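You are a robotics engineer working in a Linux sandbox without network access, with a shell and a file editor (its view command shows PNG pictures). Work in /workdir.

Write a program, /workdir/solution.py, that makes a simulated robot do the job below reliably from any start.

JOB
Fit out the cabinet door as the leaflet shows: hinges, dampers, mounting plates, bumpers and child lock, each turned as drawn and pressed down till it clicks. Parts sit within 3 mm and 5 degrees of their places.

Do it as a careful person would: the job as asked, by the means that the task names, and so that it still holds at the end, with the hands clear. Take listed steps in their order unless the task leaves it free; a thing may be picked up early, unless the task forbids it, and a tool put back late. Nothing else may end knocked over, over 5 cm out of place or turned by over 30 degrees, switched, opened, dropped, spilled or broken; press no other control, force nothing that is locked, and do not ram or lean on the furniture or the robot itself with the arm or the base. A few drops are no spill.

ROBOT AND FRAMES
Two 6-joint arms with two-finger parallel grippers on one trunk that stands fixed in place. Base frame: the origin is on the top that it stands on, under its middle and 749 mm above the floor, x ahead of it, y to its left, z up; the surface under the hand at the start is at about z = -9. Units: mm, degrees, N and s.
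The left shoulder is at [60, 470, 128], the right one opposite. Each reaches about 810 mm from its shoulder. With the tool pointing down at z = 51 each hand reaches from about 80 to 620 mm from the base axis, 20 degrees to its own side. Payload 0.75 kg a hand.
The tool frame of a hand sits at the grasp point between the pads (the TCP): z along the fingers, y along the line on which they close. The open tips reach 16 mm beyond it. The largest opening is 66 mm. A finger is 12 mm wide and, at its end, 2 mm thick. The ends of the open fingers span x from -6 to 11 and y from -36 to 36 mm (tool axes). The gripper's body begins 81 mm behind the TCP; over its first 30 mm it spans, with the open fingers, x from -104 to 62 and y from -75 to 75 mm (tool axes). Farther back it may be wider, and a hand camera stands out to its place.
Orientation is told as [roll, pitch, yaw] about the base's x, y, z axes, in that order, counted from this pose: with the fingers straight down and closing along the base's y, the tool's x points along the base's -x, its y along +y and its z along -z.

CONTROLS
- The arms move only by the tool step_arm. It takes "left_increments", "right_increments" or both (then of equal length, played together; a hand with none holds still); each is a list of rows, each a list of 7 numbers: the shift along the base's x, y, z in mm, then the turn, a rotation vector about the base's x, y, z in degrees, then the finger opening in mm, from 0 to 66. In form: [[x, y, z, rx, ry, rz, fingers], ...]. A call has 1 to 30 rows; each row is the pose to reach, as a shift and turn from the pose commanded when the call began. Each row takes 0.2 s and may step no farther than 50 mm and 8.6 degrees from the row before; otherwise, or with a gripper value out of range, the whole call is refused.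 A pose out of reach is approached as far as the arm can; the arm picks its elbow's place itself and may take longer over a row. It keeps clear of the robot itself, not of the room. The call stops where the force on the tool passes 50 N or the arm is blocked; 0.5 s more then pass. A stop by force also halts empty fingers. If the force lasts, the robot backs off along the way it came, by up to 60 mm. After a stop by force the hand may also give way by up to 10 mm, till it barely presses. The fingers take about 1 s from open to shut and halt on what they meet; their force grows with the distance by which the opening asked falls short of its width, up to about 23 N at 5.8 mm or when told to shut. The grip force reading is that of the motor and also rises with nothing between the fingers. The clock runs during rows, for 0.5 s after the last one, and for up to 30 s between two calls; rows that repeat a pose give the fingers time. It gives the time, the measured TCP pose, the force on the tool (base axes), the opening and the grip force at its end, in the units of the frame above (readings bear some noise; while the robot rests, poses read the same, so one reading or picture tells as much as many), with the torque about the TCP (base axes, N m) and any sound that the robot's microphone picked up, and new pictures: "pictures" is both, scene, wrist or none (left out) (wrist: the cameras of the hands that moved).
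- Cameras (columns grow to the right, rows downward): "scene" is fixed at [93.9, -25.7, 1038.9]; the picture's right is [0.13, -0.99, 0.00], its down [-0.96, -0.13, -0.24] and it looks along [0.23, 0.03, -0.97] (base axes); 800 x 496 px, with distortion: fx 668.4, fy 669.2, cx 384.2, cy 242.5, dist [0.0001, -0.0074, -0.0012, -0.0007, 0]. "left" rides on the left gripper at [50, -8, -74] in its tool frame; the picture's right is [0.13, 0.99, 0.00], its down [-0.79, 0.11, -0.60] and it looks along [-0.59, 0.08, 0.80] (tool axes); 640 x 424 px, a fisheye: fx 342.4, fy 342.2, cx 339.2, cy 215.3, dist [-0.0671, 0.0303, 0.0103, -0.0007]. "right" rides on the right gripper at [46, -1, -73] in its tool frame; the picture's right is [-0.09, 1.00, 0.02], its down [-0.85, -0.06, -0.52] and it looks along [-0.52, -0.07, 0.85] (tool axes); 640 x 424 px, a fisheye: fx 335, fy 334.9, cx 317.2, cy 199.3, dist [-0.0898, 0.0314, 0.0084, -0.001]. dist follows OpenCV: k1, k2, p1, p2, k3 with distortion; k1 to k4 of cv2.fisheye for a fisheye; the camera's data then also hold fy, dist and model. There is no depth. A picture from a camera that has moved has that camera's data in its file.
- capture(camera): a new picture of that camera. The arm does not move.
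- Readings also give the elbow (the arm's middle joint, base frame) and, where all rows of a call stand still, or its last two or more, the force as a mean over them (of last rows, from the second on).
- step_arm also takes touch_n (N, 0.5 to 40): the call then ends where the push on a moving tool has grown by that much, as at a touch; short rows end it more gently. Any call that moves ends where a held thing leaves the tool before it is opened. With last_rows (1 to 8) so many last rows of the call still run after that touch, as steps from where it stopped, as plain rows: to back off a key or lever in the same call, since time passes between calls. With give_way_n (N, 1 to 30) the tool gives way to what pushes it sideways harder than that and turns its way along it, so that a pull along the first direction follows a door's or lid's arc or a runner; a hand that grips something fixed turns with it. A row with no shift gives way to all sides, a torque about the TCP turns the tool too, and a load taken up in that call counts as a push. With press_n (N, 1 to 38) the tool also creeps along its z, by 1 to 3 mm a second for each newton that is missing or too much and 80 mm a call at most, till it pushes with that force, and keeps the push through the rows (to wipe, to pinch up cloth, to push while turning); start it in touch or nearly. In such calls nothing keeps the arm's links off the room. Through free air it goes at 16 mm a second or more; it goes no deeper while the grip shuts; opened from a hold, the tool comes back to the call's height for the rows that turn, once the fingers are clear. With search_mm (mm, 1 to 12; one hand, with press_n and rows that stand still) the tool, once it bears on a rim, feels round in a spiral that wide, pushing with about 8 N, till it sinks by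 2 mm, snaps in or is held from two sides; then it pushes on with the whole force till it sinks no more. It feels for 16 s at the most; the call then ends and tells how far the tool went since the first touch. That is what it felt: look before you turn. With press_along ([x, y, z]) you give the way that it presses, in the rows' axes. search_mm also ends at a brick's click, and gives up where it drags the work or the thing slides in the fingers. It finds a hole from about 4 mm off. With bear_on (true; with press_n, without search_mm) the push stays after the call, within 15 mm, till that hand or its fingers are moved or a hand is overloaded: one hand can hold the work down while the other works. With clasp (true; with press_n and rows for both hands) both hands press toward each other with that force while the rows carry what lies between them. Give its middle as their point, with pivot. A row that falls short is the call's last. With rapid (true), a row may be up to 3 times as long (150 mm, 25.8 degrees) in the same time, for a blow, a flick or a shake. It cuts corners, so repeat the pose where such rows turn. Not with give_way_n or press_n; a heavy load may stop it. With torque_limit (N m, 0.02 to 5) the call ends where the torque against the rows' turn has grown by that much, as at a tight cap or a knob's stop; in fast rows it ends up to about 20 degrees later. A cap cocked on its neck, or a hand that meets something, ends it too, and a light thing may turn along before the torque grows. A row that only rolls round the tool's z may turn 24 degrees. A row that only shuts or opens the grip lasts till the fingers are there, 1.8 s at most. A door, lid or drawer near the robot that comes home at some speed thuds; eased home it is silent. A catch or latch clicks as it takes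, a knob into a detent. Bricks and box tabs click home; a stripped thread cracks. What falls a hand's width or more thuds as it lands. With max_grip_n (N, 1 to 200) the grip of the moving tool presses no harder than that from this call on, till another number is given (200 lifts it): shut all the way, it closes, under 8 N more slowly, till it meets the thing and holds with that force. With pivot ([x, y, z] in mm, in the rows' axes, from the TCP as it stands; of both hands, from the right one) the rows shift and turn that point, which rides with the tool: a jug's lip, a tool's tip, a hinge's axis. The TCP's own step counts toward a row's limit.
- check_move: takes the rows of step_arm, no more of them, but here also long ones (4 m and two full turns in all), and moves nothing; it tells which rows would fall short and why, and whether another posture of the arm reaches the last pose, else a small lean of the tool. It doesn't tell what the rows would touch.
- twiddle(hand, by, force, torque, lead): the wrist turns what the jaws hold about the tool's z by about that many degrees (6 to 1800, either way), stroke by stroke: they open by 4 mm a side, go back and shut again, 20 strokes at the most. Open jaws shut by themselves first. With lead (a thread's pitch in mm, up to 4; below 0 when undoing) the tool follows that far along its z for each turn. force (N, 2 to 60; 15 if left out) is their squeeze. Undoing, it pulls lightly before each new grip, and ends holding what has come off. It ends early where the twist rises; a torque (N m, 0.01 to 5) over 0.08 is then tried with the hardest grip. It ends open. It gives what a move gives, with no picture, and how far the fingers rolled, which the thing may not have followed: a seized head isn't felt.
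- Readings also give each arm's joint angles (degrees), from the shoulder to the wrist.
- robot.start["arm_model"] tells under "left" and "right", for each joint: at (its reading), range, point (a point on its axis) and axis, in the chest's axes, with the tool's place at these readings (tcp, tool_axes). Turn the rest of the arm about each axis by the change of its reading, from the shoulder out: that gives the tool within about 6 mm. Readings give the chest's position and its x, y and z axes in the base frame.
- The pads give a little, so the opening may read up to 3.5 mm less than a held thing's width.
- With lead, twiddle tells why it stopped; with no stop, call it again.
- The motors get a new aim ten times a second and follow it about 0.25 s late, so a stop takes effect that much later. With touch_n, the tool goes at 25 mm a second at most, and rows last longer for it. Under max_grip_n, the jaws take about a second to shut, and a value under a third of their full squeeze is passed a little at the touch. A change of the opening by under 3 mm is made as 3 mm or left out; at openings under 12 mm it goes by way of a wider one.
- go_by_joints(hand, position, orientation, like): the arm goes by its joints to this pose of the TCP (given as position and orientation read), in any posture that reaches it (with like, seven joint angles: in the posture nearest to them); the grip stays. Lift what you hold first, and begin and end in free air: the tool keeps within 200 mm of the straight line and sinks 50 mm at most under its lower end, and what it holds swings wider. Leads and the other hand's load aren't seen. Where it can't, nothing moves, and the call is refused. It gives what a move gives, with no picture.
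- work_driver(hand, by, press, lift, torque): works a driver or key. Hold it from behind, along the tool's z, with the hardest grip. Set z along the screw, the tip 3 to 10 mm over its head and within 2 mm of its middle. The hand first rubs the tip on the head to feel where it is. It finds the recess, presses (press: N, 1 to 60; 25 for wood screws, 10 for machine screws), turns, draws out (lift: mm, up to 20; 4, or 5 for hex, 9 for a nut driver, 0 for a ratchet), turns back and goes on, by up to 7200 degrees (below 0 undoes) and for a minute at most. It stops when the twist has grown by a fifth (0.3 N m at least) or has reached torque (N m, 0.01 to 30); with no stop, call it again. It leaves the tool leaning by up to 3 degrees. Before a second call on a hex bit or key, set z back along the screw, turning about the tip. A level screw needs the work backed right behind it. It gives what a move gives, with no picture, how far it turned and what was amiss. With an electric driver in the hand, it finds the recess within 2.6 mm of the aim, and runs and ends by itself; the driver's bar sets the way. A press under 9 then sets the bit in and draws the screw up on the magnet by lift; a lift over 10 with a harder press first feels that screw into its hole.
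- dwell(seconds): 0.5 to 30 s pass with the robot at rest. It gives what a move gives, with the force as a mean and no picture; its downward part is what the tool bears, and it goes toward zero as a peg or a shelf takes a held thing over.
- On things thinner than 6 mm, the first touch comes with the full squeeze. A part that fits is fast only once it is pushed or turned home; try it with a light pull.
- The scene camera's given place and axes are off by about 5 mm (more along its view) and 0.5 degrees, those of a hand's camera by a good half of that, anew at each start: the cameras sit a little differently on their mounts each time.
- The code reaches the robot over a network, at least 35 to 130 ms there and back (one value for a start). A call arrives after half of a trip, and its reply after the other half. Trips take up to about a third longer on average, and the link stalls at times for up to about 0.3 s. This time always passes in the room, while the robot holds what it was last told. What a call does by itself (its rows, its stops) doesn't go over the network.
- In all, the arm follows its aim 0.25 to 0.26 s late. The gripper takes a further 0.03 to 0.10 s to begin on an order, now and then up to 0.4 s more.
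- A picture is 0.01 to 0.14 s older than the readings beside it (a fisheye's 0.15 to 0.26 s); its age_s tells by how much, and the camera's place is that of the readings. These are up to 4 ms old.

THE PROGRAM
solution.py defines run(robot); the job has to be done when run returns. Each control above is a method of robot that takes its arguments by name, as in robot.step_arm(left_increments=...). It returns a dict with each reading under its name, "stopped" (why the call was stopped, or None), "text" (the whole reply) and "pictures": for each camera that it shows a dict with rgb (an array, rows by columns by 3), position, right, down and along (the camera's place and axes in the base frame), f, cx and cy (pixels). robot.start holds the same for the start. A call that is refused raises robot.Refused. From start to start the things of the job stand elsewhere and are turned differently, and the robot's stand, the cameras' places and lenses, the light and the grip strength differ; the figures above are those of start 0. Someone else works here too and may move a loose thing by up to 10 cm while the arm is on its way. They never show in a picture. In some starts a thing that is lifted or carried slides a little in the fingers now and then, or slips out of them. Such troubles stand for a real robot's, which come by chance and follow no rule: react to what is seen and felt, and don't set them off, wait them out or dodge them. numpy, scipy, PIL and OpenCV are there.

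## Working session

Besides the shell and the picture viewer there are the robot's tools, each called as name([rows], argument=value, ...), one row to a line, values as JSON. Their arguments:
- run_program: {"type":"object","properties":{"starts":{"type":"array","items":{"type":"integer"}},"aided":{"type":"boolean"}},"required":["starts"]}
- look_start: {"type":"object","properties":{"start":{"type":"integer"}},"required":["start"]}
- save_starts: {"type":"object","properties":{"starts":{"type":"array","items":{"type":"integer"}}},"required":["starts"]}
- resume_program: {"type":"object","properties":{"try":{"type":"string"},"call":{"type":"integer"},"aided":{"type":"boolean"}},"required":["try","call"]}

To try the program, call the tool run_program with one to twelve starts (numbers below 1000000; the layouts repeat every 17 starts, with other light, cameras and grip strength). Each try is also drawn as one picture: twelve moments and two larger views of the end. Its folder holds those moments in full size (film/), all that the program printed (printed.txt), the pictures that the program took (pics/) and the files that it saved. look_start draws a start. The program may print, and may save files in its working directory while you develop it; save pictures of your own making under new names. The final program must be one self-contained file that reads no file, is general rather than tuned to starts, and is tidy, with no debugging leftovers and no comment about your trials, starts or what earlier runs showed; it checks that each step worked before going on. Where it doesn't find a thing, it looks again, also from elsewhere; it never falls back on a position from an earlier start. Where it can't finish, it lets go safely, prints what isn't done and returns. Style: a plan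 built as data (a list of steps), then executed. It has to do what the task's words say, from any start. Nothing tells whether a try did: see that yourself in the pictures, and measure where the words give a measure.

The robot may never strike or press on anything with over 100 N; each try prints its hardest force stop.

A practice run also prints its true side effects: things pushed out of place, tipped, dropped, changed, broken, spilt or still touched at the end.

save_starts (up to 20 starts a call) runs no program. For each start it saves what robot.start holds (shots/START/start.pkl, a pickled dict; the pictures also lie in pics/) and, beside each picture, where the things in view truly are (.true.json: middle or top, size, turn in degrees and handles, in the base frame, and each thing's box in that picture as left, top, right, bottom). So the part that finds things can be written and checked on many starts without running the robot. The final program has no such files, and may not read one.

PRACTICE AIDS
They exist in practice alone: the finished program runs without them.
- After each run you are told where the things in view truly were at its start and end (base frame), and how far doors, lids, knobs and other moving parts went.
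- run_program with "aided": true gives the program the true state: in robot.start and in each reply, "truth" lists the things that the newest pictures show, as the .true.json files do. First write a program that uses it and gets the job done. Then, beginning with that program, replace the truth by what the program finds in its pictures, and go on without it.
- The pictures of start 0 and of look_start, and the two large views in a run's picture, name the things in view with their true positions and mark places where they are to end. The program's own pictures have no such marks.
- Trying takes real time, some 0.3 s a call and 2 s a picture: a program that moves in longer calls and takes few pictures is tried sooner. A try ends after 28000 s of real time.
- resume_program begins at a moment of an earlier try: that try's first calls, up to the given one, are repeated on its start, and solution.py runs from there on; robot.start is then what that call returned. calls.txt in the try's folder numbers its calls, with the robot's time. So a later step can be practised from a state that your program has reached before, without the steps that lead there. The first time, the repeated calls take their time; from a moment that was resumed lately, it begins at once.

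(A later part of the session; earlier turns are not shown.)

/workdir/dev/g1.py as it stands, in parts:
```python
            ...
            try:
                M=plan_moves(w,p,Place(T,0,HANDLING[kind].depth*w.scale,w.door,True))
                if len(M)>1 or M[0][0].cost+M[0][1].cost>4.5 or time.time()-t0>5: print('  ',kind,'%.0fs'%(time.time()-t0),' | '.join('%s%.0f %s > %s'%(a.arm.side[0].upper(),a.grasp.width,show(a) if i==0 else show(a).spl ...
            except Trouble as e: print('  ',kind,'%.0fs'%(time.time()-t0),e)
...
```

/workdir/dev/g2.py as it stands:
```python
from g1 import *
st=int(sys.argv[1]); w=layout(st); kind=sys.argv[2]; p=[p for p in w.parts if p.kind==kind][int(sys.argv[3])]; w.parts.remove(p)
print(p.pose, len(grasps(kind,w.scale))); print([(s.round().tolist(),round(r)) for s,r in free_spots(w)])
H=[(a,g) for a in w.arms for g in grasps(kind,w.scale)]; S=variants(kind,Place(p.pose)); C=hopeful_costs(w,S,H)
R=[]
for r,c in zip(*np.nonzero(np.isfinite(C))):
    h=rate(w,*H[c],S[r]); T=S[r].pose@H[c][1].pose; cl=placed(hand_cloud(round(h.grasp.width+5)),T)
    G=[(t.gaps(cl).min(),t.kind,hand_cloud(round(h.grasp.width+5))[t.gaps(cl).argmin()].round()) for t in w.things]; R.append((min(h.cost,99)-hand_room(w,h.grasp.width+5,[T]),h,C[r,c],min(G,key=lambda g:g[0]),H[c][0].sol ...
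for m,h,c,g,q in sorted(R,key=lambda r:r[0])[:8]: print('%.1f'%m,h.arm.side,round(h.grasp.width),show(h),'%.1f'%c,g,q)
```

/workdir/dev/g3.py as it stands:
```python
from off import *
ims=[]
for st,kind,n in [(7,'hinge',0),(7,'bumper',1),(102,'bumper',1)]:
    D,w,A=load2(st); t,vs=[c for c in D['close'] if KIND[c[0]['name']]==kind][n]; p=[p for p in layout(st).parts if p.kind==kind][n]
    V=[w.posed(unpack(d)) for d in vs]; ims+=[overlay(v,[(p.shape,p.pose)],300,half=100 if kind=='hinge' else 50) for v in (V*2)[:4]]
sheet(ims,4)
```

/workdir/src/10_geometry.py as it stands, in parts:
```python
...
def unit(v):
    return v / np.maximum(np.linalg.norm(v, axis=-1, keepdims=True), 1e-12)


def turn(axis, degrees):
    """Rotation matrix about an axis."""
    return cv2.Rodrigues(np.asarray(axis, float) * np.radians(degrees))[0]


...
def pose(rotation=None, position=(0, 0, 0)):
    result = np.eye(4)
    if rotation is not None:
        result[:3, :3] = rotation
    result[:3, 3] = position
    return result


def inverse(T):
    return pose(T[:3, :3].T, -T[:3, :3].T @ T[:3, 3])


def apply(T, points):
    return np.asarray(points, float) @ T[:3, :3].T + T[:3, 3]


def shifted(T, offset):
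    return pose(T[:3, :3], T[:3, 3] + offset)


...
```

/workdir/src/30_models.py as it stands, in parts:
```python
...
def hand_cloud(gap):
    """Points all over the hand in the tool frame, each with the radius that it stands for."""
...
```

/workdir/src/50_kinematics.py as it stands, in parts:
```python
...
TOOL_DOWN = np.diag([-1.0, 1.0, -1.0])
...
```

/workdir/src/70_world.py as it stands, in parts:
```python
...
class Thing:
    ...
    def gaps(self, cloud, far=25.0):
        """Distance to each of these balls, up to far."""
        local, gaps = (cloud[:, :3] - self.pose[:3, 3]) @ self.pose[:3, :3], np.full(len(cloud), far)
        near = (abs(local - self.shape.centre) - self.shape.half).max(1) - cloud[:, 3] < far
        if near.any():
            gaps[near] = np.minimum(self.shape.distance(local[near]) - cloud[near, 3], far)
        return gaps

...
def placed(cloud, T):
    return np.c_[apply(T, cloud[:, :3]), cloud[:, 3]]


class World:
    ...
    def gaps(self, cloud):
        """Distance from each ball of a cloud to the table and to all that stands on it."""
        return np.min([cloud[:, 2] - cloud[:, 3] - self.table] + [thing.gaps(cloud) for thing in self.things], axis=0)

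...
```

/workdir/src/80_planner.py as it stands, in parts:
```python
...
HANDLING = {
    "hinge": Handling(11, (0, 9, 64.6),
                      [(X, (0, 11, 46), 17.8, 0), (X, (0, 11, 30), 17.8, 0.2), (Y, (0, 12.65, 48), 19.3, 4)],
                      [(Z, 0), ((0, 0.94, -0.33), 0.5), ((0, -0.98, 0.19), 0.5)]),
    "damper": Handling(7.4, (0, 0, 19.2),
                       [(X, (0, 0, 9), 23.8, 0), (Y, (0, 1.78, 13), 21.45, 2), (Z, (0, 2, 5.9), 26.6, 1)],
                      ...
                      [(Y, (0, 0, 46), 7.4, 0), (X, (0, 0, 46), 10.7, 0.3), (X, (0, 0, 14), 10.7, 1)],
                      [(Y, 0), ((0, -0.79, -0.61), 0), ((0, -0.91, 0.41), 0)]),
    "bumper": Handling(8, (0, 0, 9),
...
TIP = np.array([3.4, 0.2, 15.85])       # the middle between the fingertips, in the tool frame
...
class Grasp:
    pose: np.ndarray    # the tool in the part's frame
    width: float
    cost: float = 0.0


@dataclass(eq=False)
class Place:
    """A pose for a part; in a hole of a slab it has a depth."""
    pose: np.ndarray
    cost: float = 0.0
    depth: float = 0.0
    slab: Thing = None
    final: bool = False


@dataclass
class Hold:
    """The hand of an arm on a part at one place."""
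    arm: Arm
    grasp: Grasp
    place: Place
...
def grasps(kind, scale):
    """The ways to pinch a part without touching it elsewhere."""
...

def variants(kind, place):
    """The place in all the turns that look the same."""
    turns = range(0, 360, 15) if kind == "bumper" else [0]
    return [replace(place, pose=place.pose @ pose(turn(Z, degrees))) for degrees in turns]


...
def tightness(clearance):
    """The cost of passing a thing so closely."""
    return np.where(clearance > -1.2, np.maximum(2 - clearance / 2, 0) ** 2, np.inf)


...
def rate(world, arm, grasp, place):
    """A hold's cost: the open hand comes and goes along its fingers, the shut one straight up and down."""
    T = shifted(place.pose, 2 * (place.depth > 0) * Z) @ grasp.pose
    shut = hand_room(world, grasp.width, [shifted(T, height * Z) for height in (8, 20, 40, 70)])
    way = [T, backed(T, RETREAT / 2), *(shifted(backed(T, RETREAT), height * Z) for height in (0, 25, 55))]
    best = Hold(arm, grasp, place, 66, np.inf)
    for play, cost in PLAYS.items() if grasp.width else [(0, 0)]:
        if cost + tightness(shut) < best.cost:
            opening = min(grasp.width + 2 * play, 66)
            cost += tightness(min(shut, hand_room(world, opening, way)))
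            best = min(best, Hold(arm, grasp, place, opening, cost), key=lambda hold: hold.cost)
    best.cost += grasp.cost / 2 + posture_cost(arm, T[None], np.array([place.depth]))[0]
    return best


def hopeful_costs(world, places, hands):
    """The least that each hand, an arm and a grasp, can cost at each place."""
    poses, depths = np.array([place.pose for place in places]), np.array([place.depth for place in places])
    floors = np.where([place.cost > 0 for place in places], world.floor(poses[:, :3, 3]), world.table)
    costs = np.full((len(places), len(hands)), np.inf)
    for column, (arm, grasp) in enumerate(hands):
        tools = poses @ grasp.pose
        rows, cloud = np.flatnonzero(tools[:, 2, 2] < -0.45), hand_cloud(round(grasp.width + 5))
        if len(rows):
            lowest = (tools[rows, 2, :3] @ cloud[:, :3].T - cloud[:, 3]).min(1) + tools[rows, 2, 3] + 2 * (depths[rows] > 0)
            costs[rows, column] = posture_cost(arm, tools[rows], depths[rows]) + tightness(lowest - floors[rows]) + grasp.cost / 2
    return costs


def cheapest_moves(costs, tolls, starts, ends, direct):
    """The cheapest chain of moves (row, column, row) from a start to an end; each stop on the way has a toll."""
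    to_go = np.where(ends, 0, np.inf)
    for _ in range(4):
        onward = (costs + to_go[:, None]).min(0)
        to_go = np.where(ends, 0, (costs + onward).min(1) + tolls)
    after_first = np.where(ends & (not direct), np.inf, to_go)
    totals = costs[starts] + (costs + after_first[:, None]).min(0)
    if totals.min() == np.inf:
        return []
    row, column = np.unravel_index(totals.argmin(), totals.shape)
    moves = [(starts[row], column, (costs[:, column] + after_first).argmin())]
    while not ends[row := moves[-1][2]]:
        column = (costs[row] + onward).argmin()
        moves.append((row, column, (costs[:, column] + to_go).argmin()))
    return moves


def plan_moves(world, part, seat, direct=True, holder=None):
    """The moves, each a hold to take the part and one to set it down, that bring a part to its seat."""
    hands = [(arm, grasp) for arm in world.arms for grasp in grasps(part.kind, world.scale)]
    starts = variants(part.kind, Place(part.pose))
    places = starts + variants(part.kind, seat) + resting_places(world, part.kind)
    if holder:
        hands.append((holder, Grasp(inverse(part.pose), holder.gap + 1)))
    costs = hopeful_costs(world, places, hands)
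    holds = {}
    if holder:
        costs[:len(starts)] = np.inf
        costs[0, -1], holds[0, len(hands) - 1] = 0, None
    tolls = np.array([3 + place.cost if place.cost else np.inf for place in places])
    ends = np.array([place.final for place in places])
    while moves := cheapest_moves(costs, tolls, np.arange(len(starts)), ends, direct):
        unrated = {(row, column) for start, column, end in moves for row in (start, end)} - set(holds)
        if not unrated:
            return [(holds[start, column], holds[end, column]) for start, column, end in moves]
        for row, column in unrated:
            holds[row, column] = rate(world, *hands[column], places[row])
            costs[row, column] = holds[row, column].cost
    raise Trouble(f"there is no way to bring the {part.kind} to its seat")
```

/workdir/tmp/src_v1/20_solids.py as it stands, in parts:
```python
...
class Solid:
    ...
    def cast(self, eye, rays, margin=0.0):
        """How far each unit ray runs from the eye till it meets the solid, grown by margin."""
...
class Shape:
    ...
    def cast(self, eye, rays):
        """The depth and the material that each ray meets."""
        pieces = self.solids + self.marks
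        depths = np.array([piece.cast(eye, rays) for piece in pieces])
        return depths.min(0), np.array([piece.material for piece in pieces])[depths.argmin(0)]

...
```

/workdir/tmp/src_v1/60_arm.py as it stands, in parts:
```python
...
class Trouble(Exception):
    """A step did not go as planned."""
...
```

```bash
cd /workdir/dev && export OMP_NUM_THREADS=1 OPENBLAS_NUM_THREADS=1 && sed -i 's/; print(\[(s.round().tolist(),round(r)) for s,r in free_spots(w)\])//; s/\[:8\]/[:3]/; s/print(p.pose, /print(p.pose[:3,3],p.pose[2,:3], /' g2.py && for a in "105 damper 0" "110 bumper 1" "110 lock 0" "114 bumper 1" "118 hinge 1"; do echo $a; python3 g2.py $a; done; sed -i "s/in \[(7,'hinge',0).*\]:/in [(105,'damper',0),(110,'bumper',1),(110,'lock',0),(114,'bumper',1),(118,'hinge',1)]:/; s/300,half=100 if kind=='hinge' else 50/220,half=100 if kind in('hinge','lock') else 55/" g3.py; python3 g3.py
```

```text
105 damper 0
[251.35 191.    13.37] [-0.01 -0.01 -1.  ] 216
-8.8 left 24 (251,190)up+0+0-1 t9v o7 c0.2 0.2 (np.float64(9.674551995670555), 'door', array([-7., 23.,  0.,  0.])) [ 50.   9. 122.  11.  50. -91.]
-8.4 left 24 (251,190)up+0+0-1 t9^ o7 c0.2 0.2 (np.float64(8.533998118122346), 'left board', array([-10.,  27.,  -8.,   0.])) [ 49.   9. 122.  11.  49.  88.]
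-7.9 left 24 (251,190)up+0+0-1 t1 o7 c0.2 0.2 (np.float64(8.025681484741966), 'door', array([ 12., -25.,  -4.,   0.])) [ 55.  10. 120.  -2.  51. 103.]
110 bumper 1
[ 346.58 -177.21   14.39] [0.   0.78 0.63] 236
100.8 right 15 (346,-177)up+0+1+1 t1 o26 cinf 0.1 (np.float64(-1.7802405870070075), 'right board', array([ -2., -12.,  16.,   0.])) [ 46.  21. 100.   2.  60. -12.]
100.8 right 15 (346,-177)up+0-1+1 t1 o26 cinf 0.1 (np.float64(-1.7802405870070075), 'right board', array([ -2., -12.,  16.,   0.])) [ 46.  21. 100.   2.  60. -12.]
101.4 right 15 (346,-177)up+0+1+1 t8^ o26 cinf 0.9 (np.float64(-2.4334571530990026), 'right board', array([-2., 12., 16.,  0.])) [ 45.  14. 111.   5.  45. 165.]
110 lock 0
[ 299.59 -349.59    6.34] [ 0.    1.   -0.01] 144
100.2 right 49 (299,-349)up+0+1+0 t59v o9 cinf 7.9 (np.float64(-1.2344521522535103), 'right board', array([ -4., -31.,  10.,   0.])) [   2.   30.  113.   35.   89. -159.]
101.0 right 49 (299,-349)up+0+1+0 t49v o9 cinf 1.7 (np.float64(-1.9848087609417178), 'right board', array([ -4., -31.,  10.,   0.])) [   5.   23.  117.   33.   82. -156.]
101.4 right 49 (299,-349)up+0+1+0 t39^ o9 cinf 0.7 (np.float64(-2.3692991544022988), 'right board', array([10., 32., 10.,  0.])) [  7.  18. 121.  29.  74.  27.]
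114 bumper 1
[ 325.25 -127.65    1.57] [-0.07  1.   -0.06] 234
102.3 right 14 (325,-127)up+0+1+0 t33v o26 cinf 2.7 (np.float64(-3.310904268957131), 'right board', array([-5., 15.,  7.,  0.])) [  51.   50.   58.    3.  103. -167.]
102.3 right 14 (325,-127)up+0-1+0 t33v o26 cinf 2.7 (np.float64(-3.310904268957131), 'right board', array([-5., 15.,  7.,  0.])) [  51.   50.   58.    3.  103. -167.]
102.5 left 14 (325,-127)up+0-1+0 t19 o26 cinf 1.8 (np.float64(-3.2665284380112354), 'right board', array([ 10., -15.,   7.,   0.])) [ 67.  57.  41.  -5.  61. 113.]
118 hinge 1
[ 440.93 -140.     23.25] [-0.7  -0.71  0.  ] 156
101.3 left 19 (440,-139)up-1-1+0 t52^ o23 cinf 5.5 (np.float64(-2.2590788566920637), 'right board', array([ 24.,  70., -86.,  11.])) [  72.   59.   50.  -61.   58. -154.]
101.3 right 19 (440,-139)up-1-1+0 t52^ o23 cinf 5.2 (np.float64(-2.2590788566920637), 'right board', array([ 24.,  70., -86.,  11.])) [ 67.  34.  98. -70.  55.   4.]
103.7 left 19 (440,-139)up-1-1+0 t52v o23 cinf 5.9 (np.float64(-4.659647692652024), 'right board', array([-14., -29., -18.,   1.])) [ 72.  60.  46. -60.  59.  24.]
```

View /workdir/tmp/m.png

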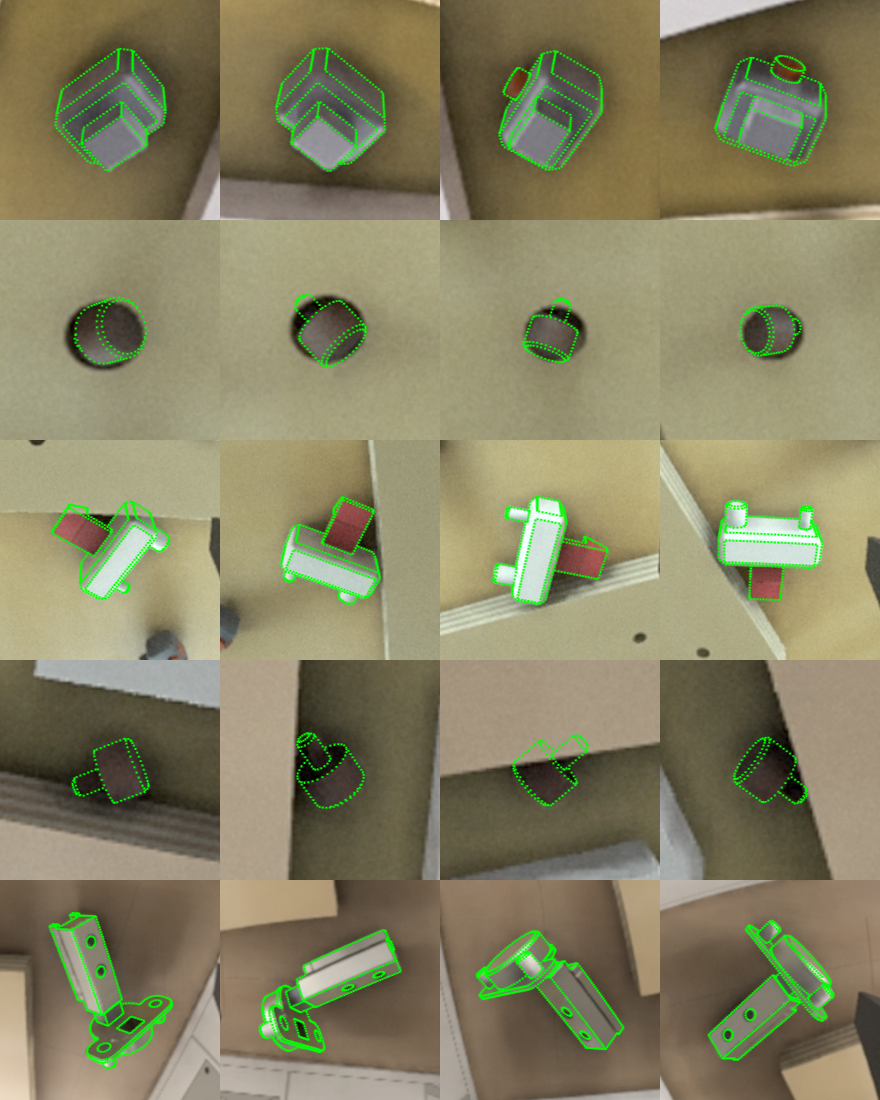

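```bash
cd /workdir/dev && export OMP_NUM_THREADS=1 OPENBLAS_NUM_THREADS=1 && python3 - <<'E'
p='/workdir/src/80_planner.py'; s=open(p).read()
s=s.replace('''    width: float
    cost: float = 0.0

''','''    width: float
    cost: float = 0.0
    rough: bool = False     # good enough to carry the part, but not to fit it

''',1)
s=s.replace('''    final: bool = False

''','''    final: bool = False

    @property
    def release(self):
        """The pose from which the part finds the rest of the way by itself."""
        return shifted(self.pose, (self.depth > 0) * (1 + self.depth / 7) * Z)

''',1)
s=s.replace("T = shifted(place.pose, 2 * (place.depth > 0) * Z) @ grasp.pose","T = place.release @ grasp.pose")
s=s.replace('''def variants(kind, place):''','''def rough_grasps(world, part):
    """For many attitudes of the hand, the pinch with the most room that holds a part just as it lies."""
    steps = np.arange(-part.shape.radius - 6, part.shape.radius + 6, 1.25)
    plane = np.dstack(np.meshgrid(steps, steps)) @ [X, Z]
    tips = hand_cloud(0)[hand_cloud(0)[:, 2] > -20] - np.r_[TIP, 0]
    result = []
    for yaw, roll, pitch in itertools.product(range(0, 360, 15), (-22, 0, 22), (-20, 0, 20)):
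        T = inverse(part.pose) @ pose(turn(Z, yaw) @ turn(X, roll) @ turn(Y, pitch) @ TOOL_DOWN, part.centre)
        sides = [1e5 - part.shape.cast(eye, unit(apply(T, plane).reshape(-1, 3) - eye))[0] for eye in apply(T, [1e5 * Y, -1e5 * Y])]
        sides = np.maximum(sides, -99).reshape(2, *plane.shape[:2])
        front, back, thickness = (cv2.dilate(layer, np.ones((16, 7)), anchor=(3, 15)) for layer in (*sides, sum(sides)))
        width = front + back
        slope, skew = width - cv2.erode(width, np.ones((3, 3))), 1 - thickness / width
        costs = 2 + 1.5 * slope + 15 * skew + np.linalg.norm(plane, axis=2) / 20
        cells = np.flatnonzero((width > 4) & (width < 54) & (slope < 1.6) & (skew < 0.2))
        options = []
        for cell in cells[::1 + len(cells) // 20]:
            middle = plane.reshape(-1, 3)[cell] + (front - back).flat[cell] / 2 * Y
            options.append(Grasp(T @ pose(None, middle - TIP), width.flat[cell], costs.flat[cell], True))
        if options:
            clouds = [placed(tips + np.sign(tips[:, 1:2]) * [0, g.width / 2 + 2.5, 0, 0], part.pose @ g.pose @ pose(None, TIP))
                      for g in options]
            room = world.gaps(np.vstack(clouds)).reshape(len(options), -1).min(1)
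            result.append(options[np.argmin(tightness(room) + [g.cost for g in options])])
    return result


def variants(kind, place):''')
s=s.replace('''np.array([place.pose for place in places]), np.array([place.depth''','''np.array([place.release for place in places]), np.array([place.depth''')
s=s.replace('''np.flatnonzero(tools[:, 2, 2] < -0.45), hand_cloud''','''np.flatnonzero((tools[:, 2, 2] < -0.45) & ~(grasp.rough & (depths > 0))), hand_cloud''')
s=s.replace(''' + tools[rows, 2, 3] + 2 * (depths[rows] > 0)''',''' + tools[rows, 2, 3]''')
s=s.replace('for _ in range(4):\n        onward','for _ in range(7):\n        onward')
s=s.replace('''def plan_moves(world, part, seat, direct=True, holder=None):''','''def plan_moves(world, part, seat, direct=True, holder=None, extra=()):''')
s=s.replace('''for grasp in grasps(part.kind, world.scale)]''','''for grasp in (*grasps(part.kind, world.scale), *extra)]''')
s=s.replace('''[(Y, 0), ((0, -0.79, -0.61), 0), ((0, -0.91, 0.41), 0)]''','''[(Y, 2), ((0, -0.79, -0.61), 2), ((0, -0.91, 0.41), 2)]''')
s=s.replace('''    raise Trouble(f"there is no way to bring the {part.kind} to its seat")
''','''    return []
''')
open(p,'w').write(s)
s=open('g1.py').read()
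s=s.replace('''M=plan_moves(w,p,Place(T,0,HANDLING[kind].depth*w.scale,w.door,True))
                if len(M)>1 or M[0][0].cost+M[0][1].cost>4.5 or time.time()-t0>5:''','''seat=Place(T,0,HANDLING[kind].depth*w.scale,w.door,True); M=plan_moves(w,p,seat); hard=not M or M[0][0].cost>4
                if hard: M=plan_moves(w,p,seat,extra=rough_grasps(w,p))
                if hard or len(M)>3 or max(h.cost for m in M for h in m)>3 or kind=='plate' and M[0][1].cost>1.5:''').replace("a.arm.side[0].upper()","a.arm.side[0].upper()+'~'*a.grasp.rough")
open('g1.py','w').write(s)
E
(python3 g1.py 7 102 103 104 105 106 107 108 > ../tmp/o1.txt &  python3 g1.py 110 111 112 113 114 115 116 117 118 > ../tmp/o2.txt; wait); cat ../tmp/o1.txt ../tmp/o2.txt | tr '\n' '#' | sed 's/#   / /g' | tr '#' '\n'
```

```text
L7 bumper 14s R5 (439,-118)up+0+0-1 t10^ o7 c3.6 > (348,50)up+0+0-1 t9^ o7 c1.3 | L15 t39^ o7 c1.3 > (348,50)up+0+1+0 t49v o7 c2.2 | R15 t49v o7 c2.1 > SEAT t40^ o7 c0.9
L0 bumper 5s R14 (326,-340)up+0+1+0 t51v o2 c5.6 > SEAT t40^ o7 c1.0
L1 bumper 8s R~17 (414,-100)up+0+1+0 t14^ o7 c1.5 > (323,45)up+0+1+0 t2 o7 c1.6 | L13 t49v o7 c2.5 > SEAT t40^ o7 c1.4
L2
L3 damper 5s L~25 (251,190)up+0+0-1 t29^ o4 c2.6 > (272,337)up+0-1+0 t60v o2 c7.2 | L24 t50v o7 c1.6 > SEAT t39^ o7 c1.0 bumper 6s R17 (216,-138)up+0+1+0 t27^ o4 c3.4 > (314,40)up+0+1+0 t9^ o7 c2.3 | R14 t49v o7 c2.3 > SEAT t40^ o7 c1.1
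L4
L5
L6 damper 2s L22 (201,258)up+0+0-1 t40^ o7 c2.2 > (353,86)up+1+0+0 t49v o7 c2.6 | L22 t30^ o7 c1.5 > (188,71)up+0+0+1 t59v o7 c3.2 | L24 t9^ o7 c0.2 > SEAT t9^ o7 c0.2 bumper 5s L17 (367,457)up-1+1+0 t41^ o4 c3.6 > (201,-24)up+0+1+0 t0 o7 c2.2 | L14 t39v o7 c1.4 > SEAT t50^ o7 c2.0
L8 bumper 2s L15 (365,215)up+0+1+0 t32^ o7 c0.6 > SEAT t59v o7 c4.6 bumper 27s R~14 (346,-177)up+0+1+1 t0 o7 c2.5 > (380,70)up+0+1+0 t38^ o7 c2.8 | L15 t39v o7 c1.2 > SEAT t50^ o7 c1.8 lock 4s R~40 (299,-349)up+0+1+0 t0 o7 c1.5 > (197,-112)up+0+1+0 t0 o7 c1.5 | R49 t49v o7 c1.6 > SEAT t40^ o7 c1.1
L9 bumper 11s L14 (221,236)up+0-1+0 t43^ o3 c7.6 > SEAT t49v o7 c3.5 bumper 10s R14 (230,-240)up+0-1+0 t35^ o3 c5.2 > SEAT t59v o7 c4.9
L10 bumper 6s L16 (237,409)up+0+1+0 t28^ o4 c3.3 > (442,277)up+0+1+0 t9^ o7 c2.2 | L13 t49v o7 c2.5 > SEAT t40^ o7 c1.3
L11
L12 bumper 15s R~11 (325,-127)up+0+1+0 t14^ o7 c2.6 > (149,-19)up+0+1+0 t5 o7 c2.6 | R14 t49v o7 c2.2 > SEAT t40^ o7 c1.1
L13 damper 1s R25 (434,-288)up+0+1+0 t29^ o4 c1.2 > (237,-17)up+0+0+1 t59v o7 c3.5 | L25 t30^ o7 c0.5 > SEAT t30^ o7 c0.6 bumper 2s R14 (303,-293)up+0-1+0 t51v o4 c3.1 > SEAT t39^ o7 c1.0
L14 hinge 1s L18 (458,256)up+0+1+0 t25^ o7 c0.6 > SEAT t59v o7 c3.9 bumper 7s L14 (239,361)up+0+1+0 t53v o2 c6.2 > SEAT t40^ o7 c1.2
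L15 bumper 28s R~16 (406,-225)up+0+1+0 t21 o4 c3.3 > (344,20)up+0+1+0 t19 o7 c2.1 | R15 t49v o7 c2.0 > SEAT t40^ o7 c0.9
L16 hinge 4s R~13 (440,-139)up-1-1+0 t0 o7 c1.5 > (357,80)up+0-1+0 t45v o7 c2.7 | L18 t39v o7 c1.1 > SEAT t39^ o7 c0.8
```

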